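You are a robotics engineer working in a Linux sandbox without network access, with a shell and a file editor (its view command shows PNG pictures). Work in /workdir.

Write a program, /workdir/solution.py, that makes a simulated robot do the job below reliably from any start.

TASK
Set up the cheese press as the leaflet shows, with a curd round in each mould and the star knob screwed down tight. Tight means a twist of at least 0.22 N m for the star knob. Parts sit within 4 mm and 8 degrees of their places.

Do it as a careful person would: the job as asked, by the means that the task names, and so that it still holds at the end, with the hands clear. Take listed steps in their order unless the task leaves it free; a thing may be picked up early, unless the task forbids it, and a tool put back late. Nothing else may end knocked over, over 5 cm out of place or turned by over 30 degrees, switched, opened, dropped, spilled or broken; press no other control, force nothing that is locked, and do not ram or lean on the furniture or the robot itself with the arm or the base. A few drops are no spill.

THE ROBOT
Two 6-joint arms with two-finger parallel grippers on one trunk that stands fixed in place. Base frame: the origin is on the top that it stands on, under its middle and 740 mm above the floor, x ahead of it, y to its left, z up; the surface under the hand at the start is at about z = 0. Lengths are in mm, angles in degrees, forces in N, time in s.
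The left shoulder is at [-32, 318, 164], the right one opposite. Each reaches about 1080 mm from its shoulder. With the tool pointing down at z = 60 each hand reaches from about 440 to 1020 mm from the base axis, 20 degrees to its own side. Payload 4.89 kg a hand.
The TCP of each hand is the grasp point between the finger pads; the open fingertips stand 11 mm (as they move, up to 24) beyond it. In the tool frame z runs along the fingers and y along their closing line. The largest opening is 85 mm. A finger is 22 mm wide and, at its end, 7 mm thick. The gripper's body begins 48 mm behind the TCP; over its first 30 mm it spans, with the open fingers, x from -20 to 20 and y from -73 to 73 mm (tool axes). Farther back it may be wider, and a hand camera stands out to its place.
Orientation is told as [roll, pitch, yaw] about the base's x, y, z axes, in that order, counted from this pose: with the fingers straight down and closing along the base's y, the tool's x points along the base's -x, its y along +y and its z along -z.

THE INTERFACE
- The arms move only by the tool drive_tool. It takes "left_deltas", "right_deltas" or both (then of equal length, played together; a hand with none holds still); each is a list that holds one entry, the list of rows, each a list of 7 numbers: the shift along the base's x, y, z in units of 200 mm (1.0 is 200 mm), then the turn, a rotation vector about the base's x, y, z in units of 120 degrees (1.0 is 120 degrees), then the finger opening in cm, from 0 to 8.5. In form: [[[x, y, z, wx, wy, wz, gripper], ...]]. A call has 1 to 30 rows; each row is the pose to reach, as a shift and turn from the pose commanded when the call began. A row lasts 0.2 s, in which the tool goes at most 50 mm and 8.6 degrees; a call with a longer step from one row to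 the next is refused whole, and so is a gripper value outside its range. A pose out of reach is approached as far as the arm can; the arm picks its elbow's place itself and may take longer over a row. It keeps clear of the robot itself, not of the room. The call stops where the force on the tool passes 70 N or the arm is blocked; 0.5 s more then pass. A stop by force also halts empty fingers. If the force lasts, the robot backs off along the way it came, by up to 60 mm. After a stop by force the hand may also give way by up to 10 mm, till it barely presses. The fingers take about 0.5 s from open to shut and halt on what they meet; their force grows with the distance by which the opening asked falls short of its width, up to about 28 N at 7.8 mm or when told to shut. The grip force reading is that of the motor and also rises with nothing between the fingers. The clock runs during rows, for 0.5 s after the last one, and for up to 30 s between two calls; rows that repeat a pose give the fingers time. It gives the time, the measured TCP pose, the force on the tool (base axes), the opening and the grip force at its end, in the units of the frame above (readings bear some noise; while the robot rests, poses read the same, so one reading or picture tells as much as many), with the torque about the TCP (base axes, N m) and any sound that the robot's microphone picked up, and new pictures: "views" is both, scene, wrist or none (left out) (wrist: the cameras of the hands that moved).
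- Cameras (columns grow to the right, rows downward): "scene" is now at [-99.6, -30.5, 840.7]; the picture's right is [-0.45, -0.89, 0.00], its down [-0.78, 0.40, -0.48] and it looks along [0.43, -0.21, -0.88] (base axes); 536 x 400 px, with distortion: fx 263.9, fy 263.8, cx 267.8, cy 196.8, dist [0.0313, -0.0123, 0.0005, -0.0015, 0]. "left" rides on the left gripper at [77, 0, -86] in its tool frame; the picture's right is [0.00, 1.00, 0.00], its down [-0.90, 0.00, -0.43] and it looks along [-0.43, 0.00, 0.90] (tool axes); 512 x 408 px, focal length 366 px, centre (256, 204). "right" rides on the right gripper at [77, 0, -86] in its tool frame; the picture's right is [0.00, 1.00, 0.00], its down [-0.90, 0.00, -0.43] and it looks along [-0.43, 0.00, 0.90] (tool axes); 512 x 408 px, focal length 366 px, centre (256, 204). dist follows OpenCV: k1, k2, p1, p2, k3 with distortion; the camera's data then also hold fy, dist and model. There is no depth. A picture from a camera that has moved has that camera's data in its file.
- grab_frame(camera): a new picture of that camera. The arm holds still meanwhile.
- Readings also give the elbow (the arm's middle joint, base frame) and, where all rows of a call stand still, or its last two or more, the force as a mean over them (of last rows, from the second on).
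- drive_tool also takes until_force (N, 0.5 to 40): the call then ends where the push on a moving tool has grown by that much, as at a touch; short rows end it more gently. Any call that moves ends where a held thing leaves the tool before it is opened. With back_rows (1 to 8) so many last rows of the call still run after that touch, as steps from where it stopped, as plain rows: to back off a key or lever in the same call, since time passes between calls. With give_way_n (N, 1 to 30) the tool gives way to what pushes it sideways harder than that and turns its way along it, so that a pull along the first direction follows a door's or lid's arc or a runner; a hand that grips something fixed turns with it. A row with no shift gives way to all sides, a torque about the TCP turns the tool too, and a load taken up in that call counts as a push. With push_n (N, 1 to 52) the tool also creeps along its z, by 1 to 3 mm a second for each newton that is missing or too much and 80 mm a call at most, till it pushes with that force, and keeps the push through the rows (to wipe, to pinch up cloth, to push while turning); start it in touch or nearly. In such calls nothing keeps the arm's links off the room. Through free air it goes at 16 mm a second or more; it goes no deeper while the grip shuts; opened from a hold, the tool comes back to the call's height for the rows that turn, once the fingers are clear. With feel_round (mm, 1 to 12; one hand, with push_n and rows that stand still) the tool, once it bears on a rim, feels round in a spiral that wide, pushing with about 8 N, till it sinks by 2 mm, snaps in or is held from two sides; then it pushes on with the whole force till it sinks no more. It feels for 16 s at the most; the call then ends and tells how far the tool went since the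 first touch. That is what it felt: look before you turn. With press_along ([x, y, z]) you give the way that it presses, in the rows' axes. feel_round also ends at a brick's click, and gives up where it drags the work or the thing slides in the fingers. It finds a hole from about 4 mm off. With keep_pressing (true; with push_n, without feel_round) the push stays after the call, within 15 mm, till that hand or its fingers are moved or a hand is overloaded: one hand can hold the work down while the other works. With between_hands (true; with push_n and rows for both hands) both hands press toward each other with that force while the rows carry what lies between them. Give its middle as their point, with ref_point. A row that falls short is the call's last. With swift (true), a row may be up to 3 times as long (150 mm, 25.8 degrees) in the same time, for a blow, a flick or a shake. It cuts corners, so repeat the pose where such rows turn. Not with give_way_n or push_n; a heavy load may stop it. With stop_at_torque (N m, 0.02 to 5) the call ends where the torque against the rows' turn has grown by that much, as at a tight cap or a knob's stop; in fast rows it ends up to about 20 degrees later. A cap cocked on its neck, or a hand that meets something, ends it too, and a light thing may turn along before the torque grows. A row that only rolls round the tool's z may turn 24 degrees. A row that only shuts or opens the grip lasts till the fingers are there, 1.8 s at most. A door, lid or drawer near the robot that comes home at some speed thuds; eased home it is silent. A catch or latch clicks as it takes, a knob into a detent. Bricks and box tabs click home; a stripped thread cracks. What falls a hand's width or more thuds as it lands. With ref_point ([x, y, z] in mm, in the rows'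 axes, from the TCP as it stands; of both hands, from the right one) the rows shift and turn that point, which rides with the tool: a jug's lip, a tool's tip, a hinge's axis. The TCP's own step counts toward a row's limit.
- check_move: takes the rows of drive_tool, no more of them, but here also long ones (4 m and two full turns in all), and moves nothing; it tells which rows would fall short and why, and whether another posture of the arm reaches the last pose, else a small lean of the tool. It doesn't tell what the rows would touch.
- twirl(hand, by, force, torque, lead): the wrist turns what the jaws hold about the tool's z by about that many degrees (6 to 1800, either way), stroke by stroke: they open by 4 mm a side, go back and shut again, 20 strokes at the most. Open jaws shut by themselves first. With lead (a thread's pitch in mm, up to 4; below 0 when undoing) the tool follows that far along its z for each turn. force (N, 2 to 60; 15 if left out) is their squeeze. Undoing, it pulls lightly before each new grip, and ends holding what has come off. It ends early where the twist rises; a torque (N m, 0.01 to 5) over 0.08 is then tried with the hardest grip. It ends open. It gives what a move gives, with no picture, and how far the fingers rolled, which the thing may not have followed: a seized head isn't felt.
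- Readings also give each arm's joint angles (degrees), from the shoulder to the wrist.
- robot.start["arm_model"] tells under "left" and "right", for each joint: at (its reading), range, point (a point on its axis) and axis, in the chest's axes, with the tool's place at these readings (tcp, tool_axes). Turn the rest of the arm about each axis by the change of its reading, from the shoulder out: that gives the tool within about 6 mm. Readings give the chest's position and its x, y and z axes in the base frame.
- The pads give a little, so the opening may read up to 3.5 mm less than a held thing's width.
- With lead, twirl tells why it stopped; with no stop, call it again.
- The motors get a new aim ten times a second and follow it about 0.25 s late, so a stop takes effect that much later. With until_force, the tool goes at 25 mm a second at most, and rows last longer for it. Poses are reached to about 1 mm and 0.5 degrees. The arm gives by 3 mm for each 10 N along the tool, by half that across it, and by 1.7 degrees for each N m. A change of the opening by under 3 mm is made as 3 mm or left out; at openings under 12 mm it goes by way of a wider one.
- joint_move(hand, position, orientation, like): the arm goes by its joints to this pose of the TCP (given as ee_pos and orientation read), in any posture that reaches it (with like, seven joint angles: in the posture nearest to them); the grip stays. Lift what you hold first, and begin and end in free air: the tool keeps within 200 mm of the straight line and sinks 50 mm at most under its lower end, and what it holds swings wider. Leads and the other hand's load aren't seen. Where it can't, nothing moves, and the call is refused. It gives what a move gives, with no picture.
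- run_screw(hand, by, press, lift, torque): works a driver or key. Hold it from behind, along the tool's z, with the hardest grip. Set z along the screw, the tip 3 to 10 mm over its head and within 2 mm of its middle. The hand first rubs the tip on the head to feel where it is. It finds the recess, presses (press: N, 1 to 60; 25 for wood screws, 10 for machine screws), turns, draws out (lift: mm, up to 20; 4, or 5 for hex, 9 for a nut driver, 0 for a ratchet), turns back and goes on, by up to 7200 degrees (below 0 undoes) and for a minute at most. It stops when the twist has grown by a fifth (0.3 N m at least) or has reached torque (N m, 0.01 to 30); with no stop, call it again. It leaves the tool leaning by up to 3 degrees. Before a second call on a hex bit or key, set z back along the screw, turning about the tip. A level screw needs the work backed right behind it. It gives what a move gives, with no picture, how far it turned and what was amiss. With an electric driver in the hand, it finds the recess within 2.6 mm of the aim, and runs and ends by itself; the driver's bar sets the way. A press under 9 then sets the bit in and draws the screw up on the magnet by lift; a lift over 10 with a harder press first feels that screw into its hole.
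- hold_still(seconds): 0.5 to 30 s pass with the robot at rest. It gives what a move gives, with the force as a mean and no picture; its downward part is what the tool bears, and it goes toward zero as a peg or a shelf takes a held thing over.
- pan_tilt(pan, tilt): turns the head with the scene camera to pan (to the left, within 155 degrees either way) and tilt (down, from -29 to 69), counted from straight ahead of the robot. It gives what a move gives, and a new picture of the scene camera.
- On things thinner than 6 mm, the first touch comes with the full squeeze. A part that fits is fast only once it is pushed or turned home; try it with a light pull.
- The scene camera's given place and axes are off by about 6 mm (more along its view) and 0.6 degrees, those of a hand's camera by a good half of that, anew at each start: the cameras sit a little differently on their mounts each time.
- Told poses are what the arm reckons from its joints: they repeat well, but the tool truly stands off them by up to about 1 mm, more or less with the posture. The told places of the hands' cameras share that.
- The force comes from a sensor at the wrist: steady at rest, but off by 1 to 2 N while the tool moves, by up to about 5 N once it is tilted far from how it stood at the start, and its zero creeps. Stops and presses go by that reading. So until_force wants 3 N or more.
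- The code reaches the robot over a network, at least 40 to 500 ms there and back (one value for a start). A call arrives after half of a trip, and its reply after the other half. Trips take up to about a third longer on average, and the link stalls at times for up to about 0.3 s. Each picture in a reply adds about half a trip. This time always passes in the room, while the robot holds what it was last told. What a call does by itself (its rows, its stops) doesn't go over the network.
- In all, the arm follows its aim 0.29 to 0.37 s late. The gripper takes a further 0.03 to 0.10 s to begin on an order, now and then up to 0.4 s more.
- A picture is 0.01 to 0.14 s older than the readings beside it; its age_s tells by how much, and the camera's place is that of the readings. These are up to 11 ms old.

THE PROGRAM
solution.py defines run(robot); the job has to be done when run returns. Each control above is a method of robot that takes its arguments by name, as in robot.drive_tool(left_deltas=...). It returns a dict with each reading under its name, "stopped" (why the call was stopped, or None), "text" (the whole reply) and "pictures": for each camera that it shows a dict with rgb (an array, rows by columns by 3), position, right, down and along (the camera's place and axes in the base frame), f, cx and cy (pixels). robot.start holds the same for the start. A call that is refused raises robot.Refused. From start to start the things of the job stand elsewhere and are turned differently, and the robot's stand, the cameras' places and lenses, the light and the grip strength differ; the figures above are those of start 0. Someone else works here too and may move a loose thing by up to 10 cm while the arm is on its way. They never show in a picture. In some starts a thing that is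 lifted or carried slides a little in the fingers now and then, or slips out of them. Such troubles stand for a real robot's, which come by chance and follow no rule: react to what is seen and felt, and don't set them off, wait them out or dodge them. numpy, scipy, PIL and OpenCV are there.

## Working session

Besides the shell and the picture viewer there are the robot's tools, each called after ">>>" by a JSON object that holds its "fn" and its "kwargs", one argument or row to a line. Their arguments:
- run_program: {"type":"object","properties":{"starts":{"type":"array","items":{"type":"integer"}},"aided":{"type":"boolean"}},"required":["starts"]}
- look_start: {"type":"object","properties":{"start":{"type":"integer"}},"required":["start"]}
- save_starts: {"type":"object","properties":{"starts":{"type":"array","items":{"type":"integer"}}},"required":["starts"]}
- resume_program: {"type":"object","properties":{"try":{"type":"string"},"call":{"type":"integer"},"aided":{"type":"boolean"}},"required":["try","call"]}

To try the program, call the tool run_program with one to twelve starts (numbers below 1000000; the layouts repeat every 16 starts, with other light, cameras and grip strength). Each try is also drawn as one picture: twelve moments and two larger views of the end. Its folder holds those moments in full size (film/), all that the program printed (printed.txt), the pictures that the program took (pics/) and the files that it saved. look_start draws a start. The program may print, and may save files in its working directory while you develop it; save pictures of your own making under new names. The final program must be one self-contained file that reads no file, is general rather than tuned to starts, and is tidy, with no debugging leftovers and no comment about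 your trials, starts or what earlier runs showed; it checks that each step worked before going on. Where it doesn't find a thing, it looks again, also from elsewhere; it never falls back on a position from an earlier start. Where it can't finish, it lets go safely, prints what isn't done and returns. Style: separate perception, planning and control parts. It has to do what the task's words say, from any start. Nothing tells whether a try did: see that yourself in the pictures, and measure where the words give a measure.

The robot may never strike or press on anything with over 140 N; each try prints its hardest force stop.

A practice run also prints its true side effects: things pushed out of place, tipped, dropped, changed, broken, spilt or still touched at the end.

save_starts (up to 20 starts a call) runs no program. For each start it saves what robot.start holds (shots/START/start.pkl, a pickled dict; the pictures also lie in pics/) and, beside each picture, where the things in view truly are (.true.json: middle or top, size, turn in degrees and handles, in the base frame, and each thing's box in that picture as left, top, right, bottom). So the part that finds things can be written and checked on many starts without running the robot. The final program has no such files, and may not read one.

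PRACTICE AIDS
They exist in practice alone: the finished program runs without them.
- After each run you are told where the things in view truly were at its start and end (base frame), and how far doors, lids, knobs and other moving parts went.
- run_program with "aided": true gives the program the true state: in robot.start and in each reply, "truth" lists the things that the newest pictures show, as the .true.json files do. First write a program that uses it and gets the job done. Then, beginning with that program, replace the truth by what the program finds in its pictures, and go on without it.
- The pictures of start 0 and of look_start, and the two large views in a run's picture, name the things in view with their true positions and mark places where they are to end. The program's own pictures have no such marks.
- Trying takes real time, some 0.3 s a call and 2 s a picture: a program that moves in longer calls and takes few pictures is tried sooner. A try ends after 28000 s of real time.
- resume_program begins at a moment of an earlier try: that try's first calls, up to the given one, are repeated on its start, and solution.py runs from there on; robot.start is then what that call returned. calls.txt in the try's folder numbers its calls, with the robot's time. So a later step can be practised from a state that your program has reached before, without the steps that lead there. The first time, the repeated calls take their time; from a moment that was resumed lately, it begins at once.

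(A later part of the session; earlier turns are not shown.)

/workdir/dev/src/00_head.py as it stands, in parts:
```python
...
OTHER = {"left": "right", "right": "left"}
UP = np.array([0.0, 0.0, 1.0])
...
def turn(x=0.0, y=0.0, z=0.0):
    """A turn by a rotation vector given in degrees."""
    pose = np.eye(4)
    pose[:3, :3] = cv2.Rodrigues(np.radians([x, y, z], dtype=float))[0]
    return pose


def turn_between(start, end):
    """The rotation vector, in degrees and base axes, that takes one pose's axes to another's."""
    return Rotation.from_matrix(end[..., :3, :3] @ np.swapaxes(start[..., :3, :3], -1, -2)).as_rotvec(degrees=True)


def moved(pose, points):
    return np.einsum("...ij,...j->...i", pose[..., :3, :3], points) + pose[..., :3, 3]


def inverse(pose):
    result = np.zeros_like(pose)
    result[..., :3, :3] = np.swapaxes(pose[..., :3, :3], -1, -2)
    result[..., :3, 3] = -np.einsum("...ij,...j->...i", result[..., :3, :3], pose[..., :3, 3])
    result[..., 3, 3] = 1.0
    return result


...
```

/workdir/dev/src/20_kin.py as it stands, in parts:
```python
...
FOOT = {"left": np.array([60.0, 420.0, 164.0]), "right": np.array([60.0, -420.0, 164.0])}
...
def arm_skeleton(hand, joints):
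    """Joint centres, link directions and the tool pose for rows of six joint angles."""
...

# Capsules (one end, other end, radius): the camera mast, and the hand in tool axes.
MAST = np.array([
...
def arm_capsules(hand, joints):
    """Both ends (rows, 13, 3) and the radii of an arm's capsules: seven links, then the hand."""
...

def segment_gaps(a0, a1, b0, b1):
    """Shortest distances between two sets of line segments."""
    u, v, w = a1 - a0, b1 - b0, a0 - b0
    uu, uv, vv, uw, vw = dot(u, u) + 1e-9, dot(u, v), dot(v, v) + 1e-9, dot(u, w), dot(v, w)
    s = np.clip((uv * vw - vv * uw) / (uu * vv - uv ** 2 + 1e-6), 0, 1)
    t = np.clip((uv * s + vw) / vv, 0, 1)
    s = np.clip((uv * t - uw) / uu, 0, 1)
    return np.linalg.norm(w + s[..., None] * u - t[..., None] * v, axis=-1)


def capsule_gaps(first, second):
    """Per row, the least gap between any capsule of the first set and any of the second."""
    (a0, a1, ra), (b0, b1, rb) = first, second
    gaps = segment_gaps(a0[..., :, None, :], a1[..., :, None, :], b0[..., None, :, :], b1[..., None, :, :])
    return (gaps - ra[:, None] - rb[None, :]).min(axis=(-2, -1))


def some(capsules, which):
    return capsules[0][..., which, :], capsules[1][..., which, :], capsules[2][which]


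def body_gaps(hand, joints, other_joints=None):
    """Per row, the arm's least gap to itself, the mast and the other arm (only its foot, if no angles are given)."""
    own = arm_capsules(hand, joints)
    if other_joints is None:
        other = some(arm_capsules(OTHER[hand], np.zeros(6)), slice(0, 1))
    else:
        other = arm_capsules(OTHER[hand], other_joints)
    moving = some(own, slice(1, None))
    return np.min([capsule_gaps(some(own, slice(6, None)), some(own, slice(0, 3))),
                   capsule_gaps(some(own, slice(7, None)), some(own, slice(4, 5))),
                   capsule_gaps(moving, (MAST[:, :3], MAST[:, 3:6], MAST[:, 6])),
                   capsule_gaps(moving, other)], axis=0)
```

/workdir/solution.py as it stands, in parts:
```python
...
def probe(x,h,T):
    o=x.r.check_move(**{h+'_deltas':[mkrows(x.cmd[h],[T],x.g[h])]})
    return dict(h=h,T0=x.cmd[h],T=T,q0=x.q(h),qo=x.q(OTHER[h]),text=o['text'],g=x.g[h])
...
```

```bash
cd /workdir; cat > dev/src/05_shapes.py <<'E'
# =============================================================================
# SHAPES: each is a set of upright slabs (x, y, half length, half width, corner radius, bottom, top)
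# =============================================================================

def disc(radius, bottom, top, x=0.0, y=0.0):
    return [x, y, 0.0, 0.0, radius, bottom, top]


def block(half_x, half_y, bottom, top, x=0.0, y=0.0):
    return [x, y, half_x, half_y, 0.0, bottom, top]


SEAT_OFFSET = 52.0
POST_TOP = 181.0
SHAPES = {kind: np.array(slabs) for kind, slabs in {
    "base": [block(125, 65, 0, 20), disc(5, 20, POST_TOP)]
            + [disc(3.5, 20, 30, x, y) for x in (-66, 66) for y in (-52, 52)],
    "pan": [block(100, 46, 0, 3), disc(10, 3, 24), disc(33, 3, 11, -SEAT_OFFSET), disc(33, 3, 11, SEAT_OFFSET)]
           + [block(100, 1.25, 3, 18, y=y) for y in (-44.75, 44.75)]
           + [block(1.25, 46, 3, 18, x=x) for x in (-98.75, 98.75)],
    "mould": [disc(29, 0, 56)],
    "curd": [disc(24, 0, 46)],
    "follower": [disc(25, 0, 11), disc(12, 11, 35), disc(5, 35, 52)],
    "bar": [block(80, 17, 0, 16)],
    "spring": [disc(9.5, 0, 30)],
    "washer": [disc(14, 0, 9)],
    "knob": [disc(21, 0, 22)] + [disc(5.5, 0, 22, 20 * np.cos(a), 20 * np.sin(a)) for a in np.arange(6) * np.pi / 3],
    "slate": [block(85, 40, 0, 6)],
    "board": [block(90, 35, 0, 8)] + [disc(6, 8, 28, x) for x in (-55, 0, 55)],
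}.items()}
LEAFLET_PROFILE = np.array([[-96.5, 0.0], [38.0, 265.0], [96.5, 0.0]])
LEAFLET_HALF_WIDTH = 210.0
TABLE_SIZE = np.array([1050.0, 1500.0])


def finger_reach(opening):
    """How far the fingertips stand beyond the TCP."""
    link = 57.15
    return 24.4 - link + np.sqrt(link ** 2 - (opening / 2 - 5.7) ** 2)


def hand_slabs(narrow, wide=None):
    """The hand in tool axes, with all the room that the fingers sweep between two openings."""
    wide = narrow if wide is None else wide
    tip, inner, outer = finger_reach(narrow), narrow / 2, wide / 2
    slabs = [block(20, 68, -96, -47), disc(38, -200, -94), block(12, 17, -121, -80, x=-42),
             block(17, 13, -118, -80, x=81), block(16, 8, -124, -98, x=52)]
    for side in (-1, 1):
        for half_x, near, far, back, front in ((11, inner, outer + 7.5, tip - 38, tip),
                                               (10, inner + 5, outer + 14, tip - 46, tip - 6),
                                               (17, inner + 1, outer + 31, -50, tip - 42)):
            slabs.append(block(half_x, (far - near) / 2, back, front, y=side * (far + near) / 2))
    return np.array(slabs)


def slab_distance(points, slabs):
    """Signed distance of points from the nearest of the slabs."""
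    p = points[..., None, :]
    dx, dy = np.abs(p[..., 0] - slabs[:, 0]) - slabs[:, 2], np.abs(p[..., 1] - slabs[:, 1]) - slabs[:, 3]
    aside = np.hypot(np.maximum(dx, 0), np.maximum(dy, 0)) + np.minimum(np.maximum(dx, dy), 0) - slabs[:, 4]
    above = np.maximum(slabs[:, 5] - p[..., 2], p[..., 2] - slabs[:, 6])
    outside = np.hypot(np.maximum(aside, 0), np.maximum(above, 0))
    return (outside + np.minimum(np.maximum(aside, above), 0)).min(axis=-1)


def outline(slab, spacing):
    """Points round a slab's outline, seen from above, and their outward normals."""
    x, y, half_x, half_y, radius = slab[:5]
    if radius:
        count = 4 * max(2, int(np.ceil(np.pi * radius / 2 / spacing)))
        angle = np.arange(count) * 2 * np.pi / count
        normals = np.stack([np.cos(angle), np.sin(angle)], axis=1)
        return radius * normals + (x, y), normals
    points, normals = [], []
    for normal, across, along in (((1, 0), half_x, half_y), ((0, 1), half_y, half_x),
                                  ((-1, 0), half_x, half_y), ((0, -1), half_y, half_x)):
        steps = np.linspace(-along, along, int(np.ceil(2 * along / spacing)) + 1)
        points.append(across * np.array(normal) + steps[:, None] * (-normal[1], normal[0]))
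        normals.append(np.tile(normal, (len(steps), 1)))
    return np.vstack(points) + (x, y), np.vstack(normals).astype(float)


def at_height(points, z):
    return np.concatenate([points, np.broadcast_to(z, points.shape[:-1])[..., None]], axis=-1)


def lattice(*axes):
    return np.stack(np.meshgrid(*axes, indexing="ij"), axis=-1).reshape(-1, len(axes))


def top_face(slab, spacing, inset=0.0):
    """A grid of points on a slab's top, so far inside its outline."""
    steps = [np.arange(-(half // spacing), half // spacing + 1) * spacing for half in slab[2:4] + slab[4]]
    points = at_height(lattice(*steps) + slab[:2], slab[6])
    return points[slab_distance(points, np.array([[*slab[:5], -1e3, 1e3]])) <= -inset]


def skin(slabs, spacing=6.0):
    """Points all over the sides and tops of slabs."""
    points = []
    for slab in np.array(slabs):
        levels = np.linspace(slab[5], slab[6], int(np.ceil((slab[6] - slab[5]) / (2 * spacing))) + 1)
        points += [at_height(outline(slab, spacing)[0], z) for z in levels] + [top_face(slab, 1.7 * spacing)]
    return np.vstack(points)


def leaflet_sheet(across, along, side=0):
    """Points on the leaflet's front (side 0) or its prop (side 1); along runs from 0 to 1 over the profile."""
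    grid = lattice(across, along)
    profile = LEAFLET_PROFILE[side] + grid[:, 1:] * (LEAFLET_PROFILE[side + 1] - LEAFLET_PROFILE[side])
    return np.hstack([grid[:, :1], profile])


SKINS = {kind: skin(slabs) for kind, slabs in SHAPES.items()}
SKINS["leaflet"] = np.vstack([leaflet_sheet(np.linspace(-1, 1, 36) * LEAFLET_HALF_WIDTH, np.linspace(0, 1, 24), side)
                              for side in (0, 1)])
MAST_FOOT = np.array([disc(46, 0, 48), block(32, 30, 48, 90), block(90, 27, 88, 106, x=-15), disc(30, 88, 114, -78)])
MAST_POLE = (np.array([0.0, 0.0, 100.0]), np.array([-160.0, 0.0, 780.0]), 19.0)


class Thing:
    """Something on the table. Its pose is that of the middle of its underside."""

    def __init__(self, kind, pose):
        self.kind, self.pose = kind, pose

    @property
    def middle(self):
        return moved(self.pose, UP * SKINS[self.kind][:, 2].max() / 2)

    def points(self):
        return moved(self.pose, SKINS[self.kind])
E
python3 - <<'E'
s=open('/workdir/dev/src/20_kin.py').read()
i=s.index('# Capsules (one end')
s=s[:i]+'''def arm_capsules(hand, joints, opening=85.0):
    """Both ends (rows, 13, 3) and the radii of capsules round an arm: seven for the links, then six for the hand."""
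    s = arm_skeleton(hand, joints)
    foot = np.broadcast_to(FOOT[hand], s.elbow.shape)
    links = [(foot - 140 * UP, foot + 20 * UP, 66),
             (foot + 38 * s.aside, foot + 158 * s.aside, 61),
             (foot + 138 * s.aside, s.elbow + 138 * s.aside, 52),
             (s.elbow + 27 * s.aside, s.elbow + 150 * s.aside, 58),
             (s.elbow + 7 * s.aside, s.wrist + 7 * s.aside, 40),
             (s.wrist - 13 * s.aside, s.wrist + 127 * s.aside, 41),
             (s.knuckle - 110 * s.out, s.knuckle + 10 * s.out, 41)]
    half = opening / 2
    for one, other, radius in (((0, 0, -262), (0, 0, -110), 42), ((0, -50, -70), (0, 50, -70), 24),
                               ((0, -half - 12, -32), (0, half + 12, -32), 21), ((0, -half, 8), (0, half, 8), 16),
                               ((35, 0, -116), (81, 0, -99), 21), ((-42, 0, -110), (-42, 0, -92), 22)):
        links.append((moved(s.tool, np.array(one, float)), moved(s.tool, np.array(other, float)), radius))
    ones, others, radii = zip(*links)
    return np.stack(ones, axis=1), np.stack(others, axis=1), np.array(radii, float)


'''+s[s.index('def segment_gaps'):s.index('def body_gaps')]+'''def body_gaps(hand, joints, opening=85.0):
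    """Per row, the arm's least gap to itself and to the other arm's foot."""
    own = arm_capsules(hand, joints, opening)
    other_foot = some(arm_capsules(OTHER[hand], np.zeros(6)), slice(0, 1))
    return np.min([capsule_gaps(some(own, slice(6, None)), some(own, slice(0, 3))),
                   capsule_gaps(some(own, slice(8, None)), some(own, slice(4, 5))),
                   capsule_gaps(some(own, slice(3, None)), other_foot)], axis=0)
'''
open('/workdir/dev/src/20_kin.py','w').write(s)
E
cat > dev/t1.py <<'E'
import sys,pickle,re,collections
exec(''.join(open(f'/workdir/dev/src/{n}.py').read() for n in ['00_head','05_shapes','20_kin']))
D=pickle.load(open('/workdir/runs/008_start8/probe.pkl','rb'))
def along(d,s):
    w=turn_between(d['T0'],d['T']);A=turn(*(w*s))@d['T0'];A[:3,3]=d['T0'][:3,3]*(1-s)+d['T'][:3,3]*s;return A
foot=skin(MAST_FOOT,3);pole=MAST_POLE[0]+np.linspace(0,1,200)[:,None]*(MAST_POLE[1]-MAST_POLE[0])
def gaps(T):
    S=hand_slabs(60);a=slab_distance(moved(inverse(T),foot),S);b=slab_distance(moved(inverse(T),pole),S)-19
    return (round(a.min()),'foot',tuple(foot[a.argmin()].round().astype(int).tolist())) if a.min()<b.min() else (round(b.min()),'pole',int(pole[b.argmin()][2]))
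out=[]
for d in D:
    if d['h']!='right' or d['T'][1,3]<-100: continue
    m=re.search(r'row 1: (.*?); short by ([\d.]+) mm',d['text']);L=np.linalg.norm(d['T'][:3,3]-d['T0'][:3,3])
    if m: out.append(gaps(along(d,1-float(m[2])/L)))
    else: print('ok',min(gaps(along(d,s)) for s in np.linspace(0,1,30)))
print(sorted(out,key=lambda o:(o[1],o[0])))
E
python3 dev/t1.py
```

```text
ok (3, 'foot', (18, -27, 100))
ok (-9, 'pole', 212)
ok (15, 'pole', 151)
ok (6, 'pole', 154)
ok (16, 'pole', 253)
ok (-9, 'foot', (75, -12, 106))
ok (4, 'pole', 233)
[(-13, 'foot', (41, -15, 106)), (-4, 'foot', (-35, -26, 106)), (-4, 'foot', (31, 5, 106)), (-4, 'foot', (72, -10, 106)), (-4, 'foot', (75, 0, 100)), (-4, 'foot', (62, -15, 106)), (-4, 'foot', (36, -15, 106)), (-3, 'foot', (21, -27, 106)), (-3, 'foot', (54, -27, 106)), (-3, 'foot', (36, -20, 106)), (-3, 'foot', (18, -27, 106)), (-3, 'foot', (41, -10, 106)), (-2, 'foot', (75, -6, 106)), (-2, 'foot', (16, -20, 106)), (-1, 'foot', (26, -15, 106)), (-1, 'foot', (75, 6, 106)), (-10, 'pole', 260), (-9, 'pole', 318), (-8, 'pole', 209), (-8, 'pole', 243), (-7, 'pole', 298), (-7, 'pole', 240), (-7, 'pole', 318), (-7, 'pole', 287), (-6, 'pole', 205), (-6, 'pole', 205), (-6, 'pole', 277), (-6, 'pole', 192), (-6, 'pole', 233), (-6, 'pole', 175), (-6, 'pole', 192), (-6, 'pole', 243), (-6, 'pole', 144), (-5, 'pole', 175), (-5, 'pole', 216), (-5, 'pole', 219), (-5, 'pole', 270), (-5, 'pole', 219), (-5, 'pole', 236), (-5, 'pole', 219), (-4, 'pole', 219), (-4, 'pole', 168), (-4, 'pole', 267), (-4, 'pole', 315), (-4, 'pole', 277), (-4, 'pole', 243), (-4, 'pole', 127), (-3, 'pole', 171), (-3, 'pole', 236), (-3, 'pole', 246), (-3, 'pole', 301), (-3, 'pole', 144), (-3, 'pole', 236), (-3, 'pole', 277), (-2, 'pole', 171), (-2, 'pole', 219), (-2, 'pole',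 240), (-2, 'pole', 240), (-2, 'pole', 226), (-2, 'pole', 253), (-2, 'pole', 192), (-2, 'pole', 178), (-2, 'pole', 253), (-2, 'pole', 147), (-2, 'pole', 209), (-2, 'pole', 301), (-2, 'pole', 291), (-1, 'pole', 236), (-1, 'pole', 195), (-1, 'pole', 229), (-1, 'pole', 164), (-1, 'pole', 281), (-1, 'pole', 277), (-1, 'pole', 274), (-1, 'pole', 281), (-1, 'pole', 199), (0, 'pole', 298), (0, 'pole', 240), (0, 'pole', 264), (0, 'pole', 349), (0, 'pole', 117), (0, 'pole', 287), (0, 'pole', 246)]
```

```bash
cd /workdir; ls; ls dev dev/src; wc -l dev/src/*.py dev/*.py
```

```text
dev
pics
runs
shots
solution.py
start0
view
dev:
cam.py
kin0.py
mont.py
probe.py
src
t1.py
x.sh
xctl.py
xlib.py

dev/src:
00_head.py
05_shapes.py
20_kin.py
   74 dev/src/00_head.py
  132 dev/src/05_shapes.py
  110 dev/src/20_kin.py
   29 dev/cam.py
   11 dev/kin0.py
   14 dev/mont.py
   30 dev/probe.py
   16 dev/t1.py
   48 dev/xctl.py
   36 dev/xlib.py
  500 total
```

```bash
cd /workdir; cat dev/src/00_head.py dev/src/05_shapes.py dev/src/20_kin.py
```

```text
"""Sets up the cheese press as its leaflet shows."""
from types import SimpleNamespace

import cv2
import numpy as np
from scipy import ndimage
from scipy.spatial.transform import Rotation

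HANDS = ("left", "right")
OTHER = {"left": "right", "right": "left"}
UP = np.array([0.0, 0.0, 1.0])


# =============================================================================
# GEOMETRY: poses are 4 x 4 matrices in the base frame, in mm
# =============================================================================

def dot(a, b):
    return np.einsum("...i,...i->...", a, b)


def unit(v):
    return v / np.linalg.norm(v, axis=-1, keepdims=True)


def wrapped(degrees, period=360.0):
    return (degrees + period / 2) % period - period / 2


def shift(x=0.0, y=0.0, z=0.0):
    pose = np.eye(4)
    pose[:3, 3] = x, y, z
    return pose


def turn(x=0.0, y=0.0, z=0.0):
    """A turn by a rotation vector given in degrees."""
    pose = np.eye(4)
    pose[:3, :3] = cv2.Rodrigues(np.radians([x, y, z], dtype=float))[0]
    return pose


def turn_between(start, end):
    """The rotation vector, in degrees and base axes, that takes one pose's axes to another's."""
    return Rotation.from_matrix(end[..., :3, :3] @ np.swapaxes(start[..., :3, :3], -1, -2)).as_rotvec(degrees=True)


def moved(pose, points):
    return np.einsum("...ij,...j->...i", pose[..., :3, :3], points) + pose[..., :3, 3]


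def inverse(pose):
    result = np.zeros_like(pose)
    result[..., :3, :3] = np.swapaxes(pose[..., :3, :3], -1, -2)
    result[..., :3, 3] = -np.einsum("...ij,...j->...i", result[..., :3, :3], pose[..., :3, 3])
    result[..., 3, 3] = 1.0
    return result


def standing(x, y, z=0.0, yaw=0.0):
    return shift(x, y, z) @ turn(z=yaw)


def yaw_of(pose):
    return np.degrees(np.arctan2(pose[1, 0], pose[0, 0]))


def tilt_of(pose):
    return np.degrees(np.arccos(np.clip(pose[2, 2], -1, 1)))


def pointing_down(yaw=0.0, tilt=0.0):
    """Tool axes with the camera facing along yaw; a tilt about the closing line raises the camera."""
    return turn(z=yaw) @ turn(y=tilt) @ np.diag([-1.0, 1.0, -1.0, 1.0])
# =============================================================================
# SHAPES: each is a set of upright slabs (x, y, half length, half width, corner radius, bottom, top)
# =============================================================================

def disc(radius, bottom, top, x=0.0, y=0.0):
    return [x, y, 0.0, 0.0, radius, bottom, top]


def block(half_x, half_y, bottom, top, x=0.0, y=0.0):
    return [x, y, half_x, half_y, 0.0, bottom, top]


SEAT_OFFSET = 52.0
POST_TOP = 181.0
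SHAPES = {kind: np.array(slabs) for kind, slabs in {
    "base": [block(125, 65, 0, 20), disc(5, 20, POST_TOP)]
            + [disc(3.5, 20, 30, x, y) for x in (-66, 66) for y in (-52, 52)],
    "pan": [block(100, 46, 0, 3), disc(10, 3, 24), disc(33, 3, 11, -SEAT_OFFSET), disc(33, 3, 11, SEAT_OFFSET)]
           + [block(100, 1.25, 3, 18, y=y) for y in (-44.75, 44.75)]
           + [block(1.25, 46, 3, 18, x=x) for x in (-98.75, 98.75)],
    "mould": [disc(29, 0, 56)],
    "curd": [disc(24, 0, 46)],
    "follower": [disc(25, 0, 11), disc(12, 11, 35), disc(5, 35, 52)],
    "bar": [block(80, 17, 0, 16)],
    "spring": [disc(9.5, 0, 30)],
    "washer": [disc(14, 0, 9)],
    "knob": [disc(21, 0, 22)] + [disc(5.5, 0, 22, 20 * np.cos(a), 20 * np.sin(a)) for a in np.arange(6) * np.pi / 3],
    "slate": [block(85, 40, 0, 6)],
    "board": [block(90, 35, 0, 8)] + [disc(6, 8, 28, x) for x in (-55, 0, 55)],
}.items()}
LEAFLET_PROFILE = np.array([[-96.5, 0.0], [38.0, 265.0], [96.5, 0.0]])
LEAFLET_HALF_WIDTH = 210.0
TABLE_SIZE = np.array([1050.0, 1500.0])


def finger_reach(opening):
    """How far the fingertips stand beyond the TCP."""
    link = 57.15
    return 24.4 - link + np.sqrt(link ** 2 - (opening / 2 - 5.7) ** 2)


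def hand_slabs(narrow, wide=None):
    """The hand in tool axes, with all the room that the fingers sweep between two openings."""
    wide = narrow if wide is None else wide
    tip, inner, outer = finger_reach(narrow), narrow / 2, wide / 2
    slabs = [block(20, 68, -96, -47), disc(38, -200, -94), block(12, 17, -121, -80, x=-42),
             block(17, 13, -118, -80, x=81), block(16, 8, -124, -98, x=52)]
    for side in (-1, 1):
        for half_x, near, far, back, front in ((11, inner, outer + 7.5, tip - 38, tip),
                                               (10, inner + 5, outer + 14, tip - 46, tip - 6),
                                               (17, inner + 1, outer + 31, -50, tip - 42)):
            slabs.append(block(half_x, (far - near) / 2, back, front, y=side * (far + near) / 2))
    return np.array(slabs)


def slab_distance(points, slabs):
    """Signed distance of points from the nearest of the slabs."""
    p = points[..., None, :]
    dx, dy = np.abs(p[..., 0] - slabs[:, 0]) - slabs[:, 2], np.abs(p[..., 1] - slabs[:, 1]) - slabs[:, 3]
    aside = np.hypot(np.maximum(dx, 0), np.maximum(dy, 0)) + np.minimum(np.maximum(dx, dy), 0) - slabs[:, 4]
    above = np.maximum(slabs[:, 5] - p[..., 2], p[..., 2] - slabs[:, 6])
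    outside = np.hypot(np.maximum(aside, 0), np.maximum(above, 0))
    return (outside + np.minimum(np.maximum(aside, above), 0)).min(axis=-1)


def outline(slab, spacing):
    """Points round a slab's outline, seen from above, and their outward normals."""
    x, y, half_x, half_y, radius = slab[:5]
    if radius:
        count = 4 * max(2, int(np.ceil(np.pi * radius / 2 / spacing)))
        angle = np.arange(count) * 2 * np.pi / count
        normals = np.stack([np.cos(angle), np.sin(angle)], axis=1)
        return radius * normals + (x, y), normals
    points, normals = [], []
    for normal, across, along in (((1, 0), half_x, half_y), ((0, 1), half_y, half_x),
                                  ((-1, 0), half_x, half_y), ((0, -1), half_y, half_x)):
        steps = np.linspace(-along, along, int(np.ceil(2 * along / spacing)) + 1)
        points.append(across * np.array(normal) + steps[:, None] * (-normal[1], normal[0]))
        normals.append(np.tile(normal, (len(steps), 1)))
    return np.vstack(points) + (x, y), np.vstack(normals).astype(float)


def at_height(points, z):
    return np.concatenate([points, np.broadcast_to(z, points.shape[:-1])[..., None]], axis=-1)


def lattice(*axes):
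    return np.stack(np.meshgrid(*axes, indexing="ij"), axis=-1).reshape(-1, len(axes))


def top_face(slab, spacing, inset=0.0):
    """A grid of points on a slab's top, so far inside its outline."""
    steps = [np.arange(-(half // spacing), half // spacing + 1) * spacing for half in slab[2:4] + slab[4]]
    points = at_height(lattice(*steps) + slab[:2], slab[6])
    return points[slab_distance(points, np.array([[*slab[:5], -1e3, 1e3]])) <= -inset]


def skin(slabs, spacing=6.0):
    """Points all over the sides and tops of slabs."""
    points = []
    for slab in np.array(slabs):
        levels = np.linspace(slab[5], slab[6], int(np.ceil((slab[6] - slab[5]) / (2 * spacing))) + 1)
        points += [at_height(outline(slab, spacing)[0], z) for z in levels] + [top_face(slab, 1.7 * spacing)]
    return np.vstack(points)


def leaflet_sheet(across, along, side=0):
    """Points on the leaflet's front (side 0) or its prop (side 1); along runs from 0 to 1 over the profile."""
    grid = lattice(across, along)
    profile = LEAFLET_PROFILE[side] + grid[:, 1:] * (LEAFLET_PROFILE[side + 1] - LEAFLET_PROFILE[side])
    return np.hstack([grid[:, :1], profile])


SKINS = {kind: skin(slabs) for kind, slabs in SHAPES.items()}
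SKINS["leaflet"] = np.vstack([leaflet_sheet(np.linspace(-1, 1, 36) * LEAFLET_HALF_WIDTH, np.linspace(0, 1, 24), side)
                              for side in (0, 1)])
MAST_FOOT = np.array([disc(46, 0, 48), block(32, 30, 48, 90), block(90, 27, 88, 106, x=-15), disc(30, 88, 114, -78)])
MAST_POLE = (np.array([0.0, 0.0, 100.0]), np.array([-160.0, 0.0, 780.0]), 19.0)


class Thing:
    """Something on the table. Its pose is that of the middle of its underside."""

    def __init__(self, kind, pose):
        self.kind, self.pose = kind, pose

    @property
    def middle(self):
        return moved(self.pose, UP * SKINS[self.kind][:, 2].max() / 2)

    def points(self):
        return moved(self.pose, SKINS[self.kind])
# =============================================================================
# PLANNING: arm kinematics and clearances
# =============================================================================

FOOT = {"left": np.array([60.0, 420.0, 164.0]), "right": np.array([60.0, -420.0, 164.0])}
SIDE = {"left": -1.0, "right": 1.0}
UPPER_ARM, FOREARM, WRIST_ASIDE, WRIST_AHEAD, WRIST_TO_TCP = 425.0, 392.0, 134.0, 100.0, 242.1
JOINT_LOW = np.array([-167.0, -92.0, 8.0, -63.0, 15.0, -172.0])
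JOINT_HIGH = np.array([167.0, 109.0, 162.5, 270.0, 165.0, 172.0])


def arm_skeleton(hand, joints):
    """Joint centres, link directions and the tool pose for rows of six joint angles."""
    q = np.radians(np.atleast_2d(joints))
    side = SIDE[hand]
    cos, sin = np.cos(q[:, :1] * side), np.sin(q[:, :1] * side)
    ahead = np.hstack([cos, sin, 0 * cos])
    aside = side * np.hstack([-sin, cos, 0 * cos])
    lean, bend = q[:, 1:2], q[:, 1:2] + q[:, 2:3]
    pitch = bend - q[:, 3:4]
    elbow = FOOT[hand] + UPPER_ARM * (ahead * np.sin(lean) + UP * np.cos(lean))
    wrist = elbow + FOREARM * (ahead * np.sin(bend) + UP * np.cos(bend))
    out = ahead * np.cos(pitch) - UP * np.sin(pitch)
    back = ahead * np.sin(pitch) + UP * np.cos(pitch)
    z = aside * np.cos(q[:, 4:5]) - back * np.sin(q[:, 4:5])
    roll = side * q[:, 5:6]
    x = -out * np.cos(roll) - np.cross(z, out) * np.sin(roll)
    knuckle = wrist + WRIST_ASIDE * aside + WRIST_AHEAD * out
    tool = np.tile(np.eye(4), (len(q), 1, 1))
    tool[:, :3, :] = np.stack([x, np.cross(z, x), z, knuckle + WRIST_TO_TCP * z], axis=-1)
    return SimpleNamespace(aside=aside, elbow=elbow, wrist=wrist, out=out, knuckle=knuckle, tool=tool)


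def tool_poses(hand, joints):
    return arm_skeleton(hand, joints).tool


def joint_angles(hand, tools):
    """Elbow-up joint angles for tool poses; rows of NaN where a pose is out of reach."""
    tools = np.reshape(tools, (-1, 4, 4))
    side = SIDE[hand]
    x, z = tools[:, :3, 0], tools[:, :3, 2]
    knuckle = tools[:, :3, 3] - WRIST_TO_TCP * z - FOOT[hand]
    with np.errstate(invalid="ignore", divide="ignore"):
        heading = np.arctan2(knuckle[:, 1], knuckle[:, 0])
        heading -= side * np.arcsin(WRIST_ASIDE / np.hypot(knuckle[:, 0], knuckle[:, 1]))
        ahead = np.stack([np.cos(heading), np.sin(heading), 0 * heading], axis=1)
        aside = side * np.cross(UP, ahead)
        swing = np.arccos(np.clip(dot(z, aside), -1, 1))
        pitch = np.arctan2(-dot(z, ahead), -z[:, 2])
        out = ahead * np.cos(pitch)[:, None] - UP * np.sin(pitch)[:, None]
        wrist = knuckle - WRIST_AHEAD * out
        reach, height = dot(wrist, ahead), wrist[:, 2]
        elbow = np.arccos((reach ** 2 + height ** 2 - UPPER_ARM ** 2 - FOREARM ** 2) / (2 * UPPER_ARM * FOREARM))
        lean = np.arctan2(reach, height) - np.arctan2(FOREARM * np.sin(elbow), UPPER_ARM + FOREARM * np.cos(elbow))
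        roll = np.arctan2(-dot(x, np.cross(z, out)), -dot(x, out))
        q = np.degrees(np.stack([side * heading, lean, elbow, lean + elbow - pitch, swing, side * roll], axis=1))
        q[:, 0] = wrapped(q[:, 0])
        q[~((q >= JOINT_LOW) & (q <= JOINT_HIGH)).all(axis=1)] = np.nan
    return q


def arm_capsules(hand, joints, opening=85.0):
    """Both ends (rows, 13, 3) and the radii of capsules round an arm: seven for the links, then six for the hand."""
    s = arm_skeleton(hand, joints)
    foot = np.broadcast_to(FOOT[hand], s.elbow.shape)
    links = [(foot - 140 * UP, foot + 20 * UP, 66),
             (foot + 38 * s.aside, foot + 158 * s.aside, 61),
             (foot + 138 * s.aside, s.elbow + 138 * s.aside, 52),
             (s.elbow + 27 * s.aside, s.elbow + 150 * s.aside, 58),
             (s.elbow + 7 * s.aside, s.wrist + 7 * s.aside, 40),
             (s.wrist - 13 * s.aside, s.wrist + 127 * s.aside, 41),
             (s.knuckle - 110 * s.out, s.knuckle + 10 * s.out, 41)]
    half = opening / 2
    for one, other, radius in (((0, 0, -262), (0, 0, -110), 42), ((0, -50, -70), (0, 50, -70), 24),
                               ((0, -half - 12, -32), (0, half + 12, -32), 21), ((0, -half, 8), (0, half, 8), 16),
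                               ((35, 0, -116), (81, 0, -99), 21), ((-42, 0, -110), (-42, 0, -92), 22)):
        links.append((moved(s.tool, np.array(one, float)), moved(s.tool, np.array(other, float)), radius))
    ones, others, radii = zip(*links)
    return np.stack(ones, axis=1), np.stack(others, axis=1), np.array(radii, float)


def segment_gaps(a0, a1, b0, b1):
    """Shortest distances between two sets of line segments."""
    u, v, w = a1 - a0, b1 - b0, a0 - b0
    uu, uv, vv, uw, vw = dot(u, u) + 1e-9, dot(u, v), dot(v, v) + 1e-9, dot(u, w), dot(v, w)
    s = np.clip((uv * vw - vv * uw) / (uu * vv - uv ** 2 + 1e-6), 0, 1)
    t = np.clip((uv * s + vw) / vv, 0, 1)
    s = np.clip((uv * t - uw) / uu, 0, 1)
    return np.linalg.norm(w + s[..., None] * u - t[..., None] * v, axis=-1)


def capsule_gaps(first, second):
    """Per row, the least gap between any capsule of the first set and any of the second."""
    (a0, a1, ra), (b0, b1, rb) = first, second
    gaps = segment_gaps(a0[..., :, None, :], a1[..., :, None, :], b0[..., None, :, :], b1[..., None, :, :])
    return (gaps - ra[:, None] - rb[None, :]).min(axis=(-2, -1))


def some(capsules, which):
    return capsules[0][..., which, :], capsules[1][..., which, :], capsules[2][which]


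def body_gaps(hand, joints, opening=85.0):
    """Per row, the arm's least gap to itself and to the other arm's foot."""
    own = arm_capsules(hand, joints, opening)
    other_foot = some(arm_capsules(OTHER[hand], np.zeros(6)), slice(0, 1))
    return np.min([capsule_gaps(some(own, slice(6, None)), some(own, slice(0, 3))),
                   capsule_gaps(some(own, slice(8, None)), some(own, slice(4, 5))),
                   capsule_gaps(some(own, slice(3, None)), other_foot)], axis=0)
```

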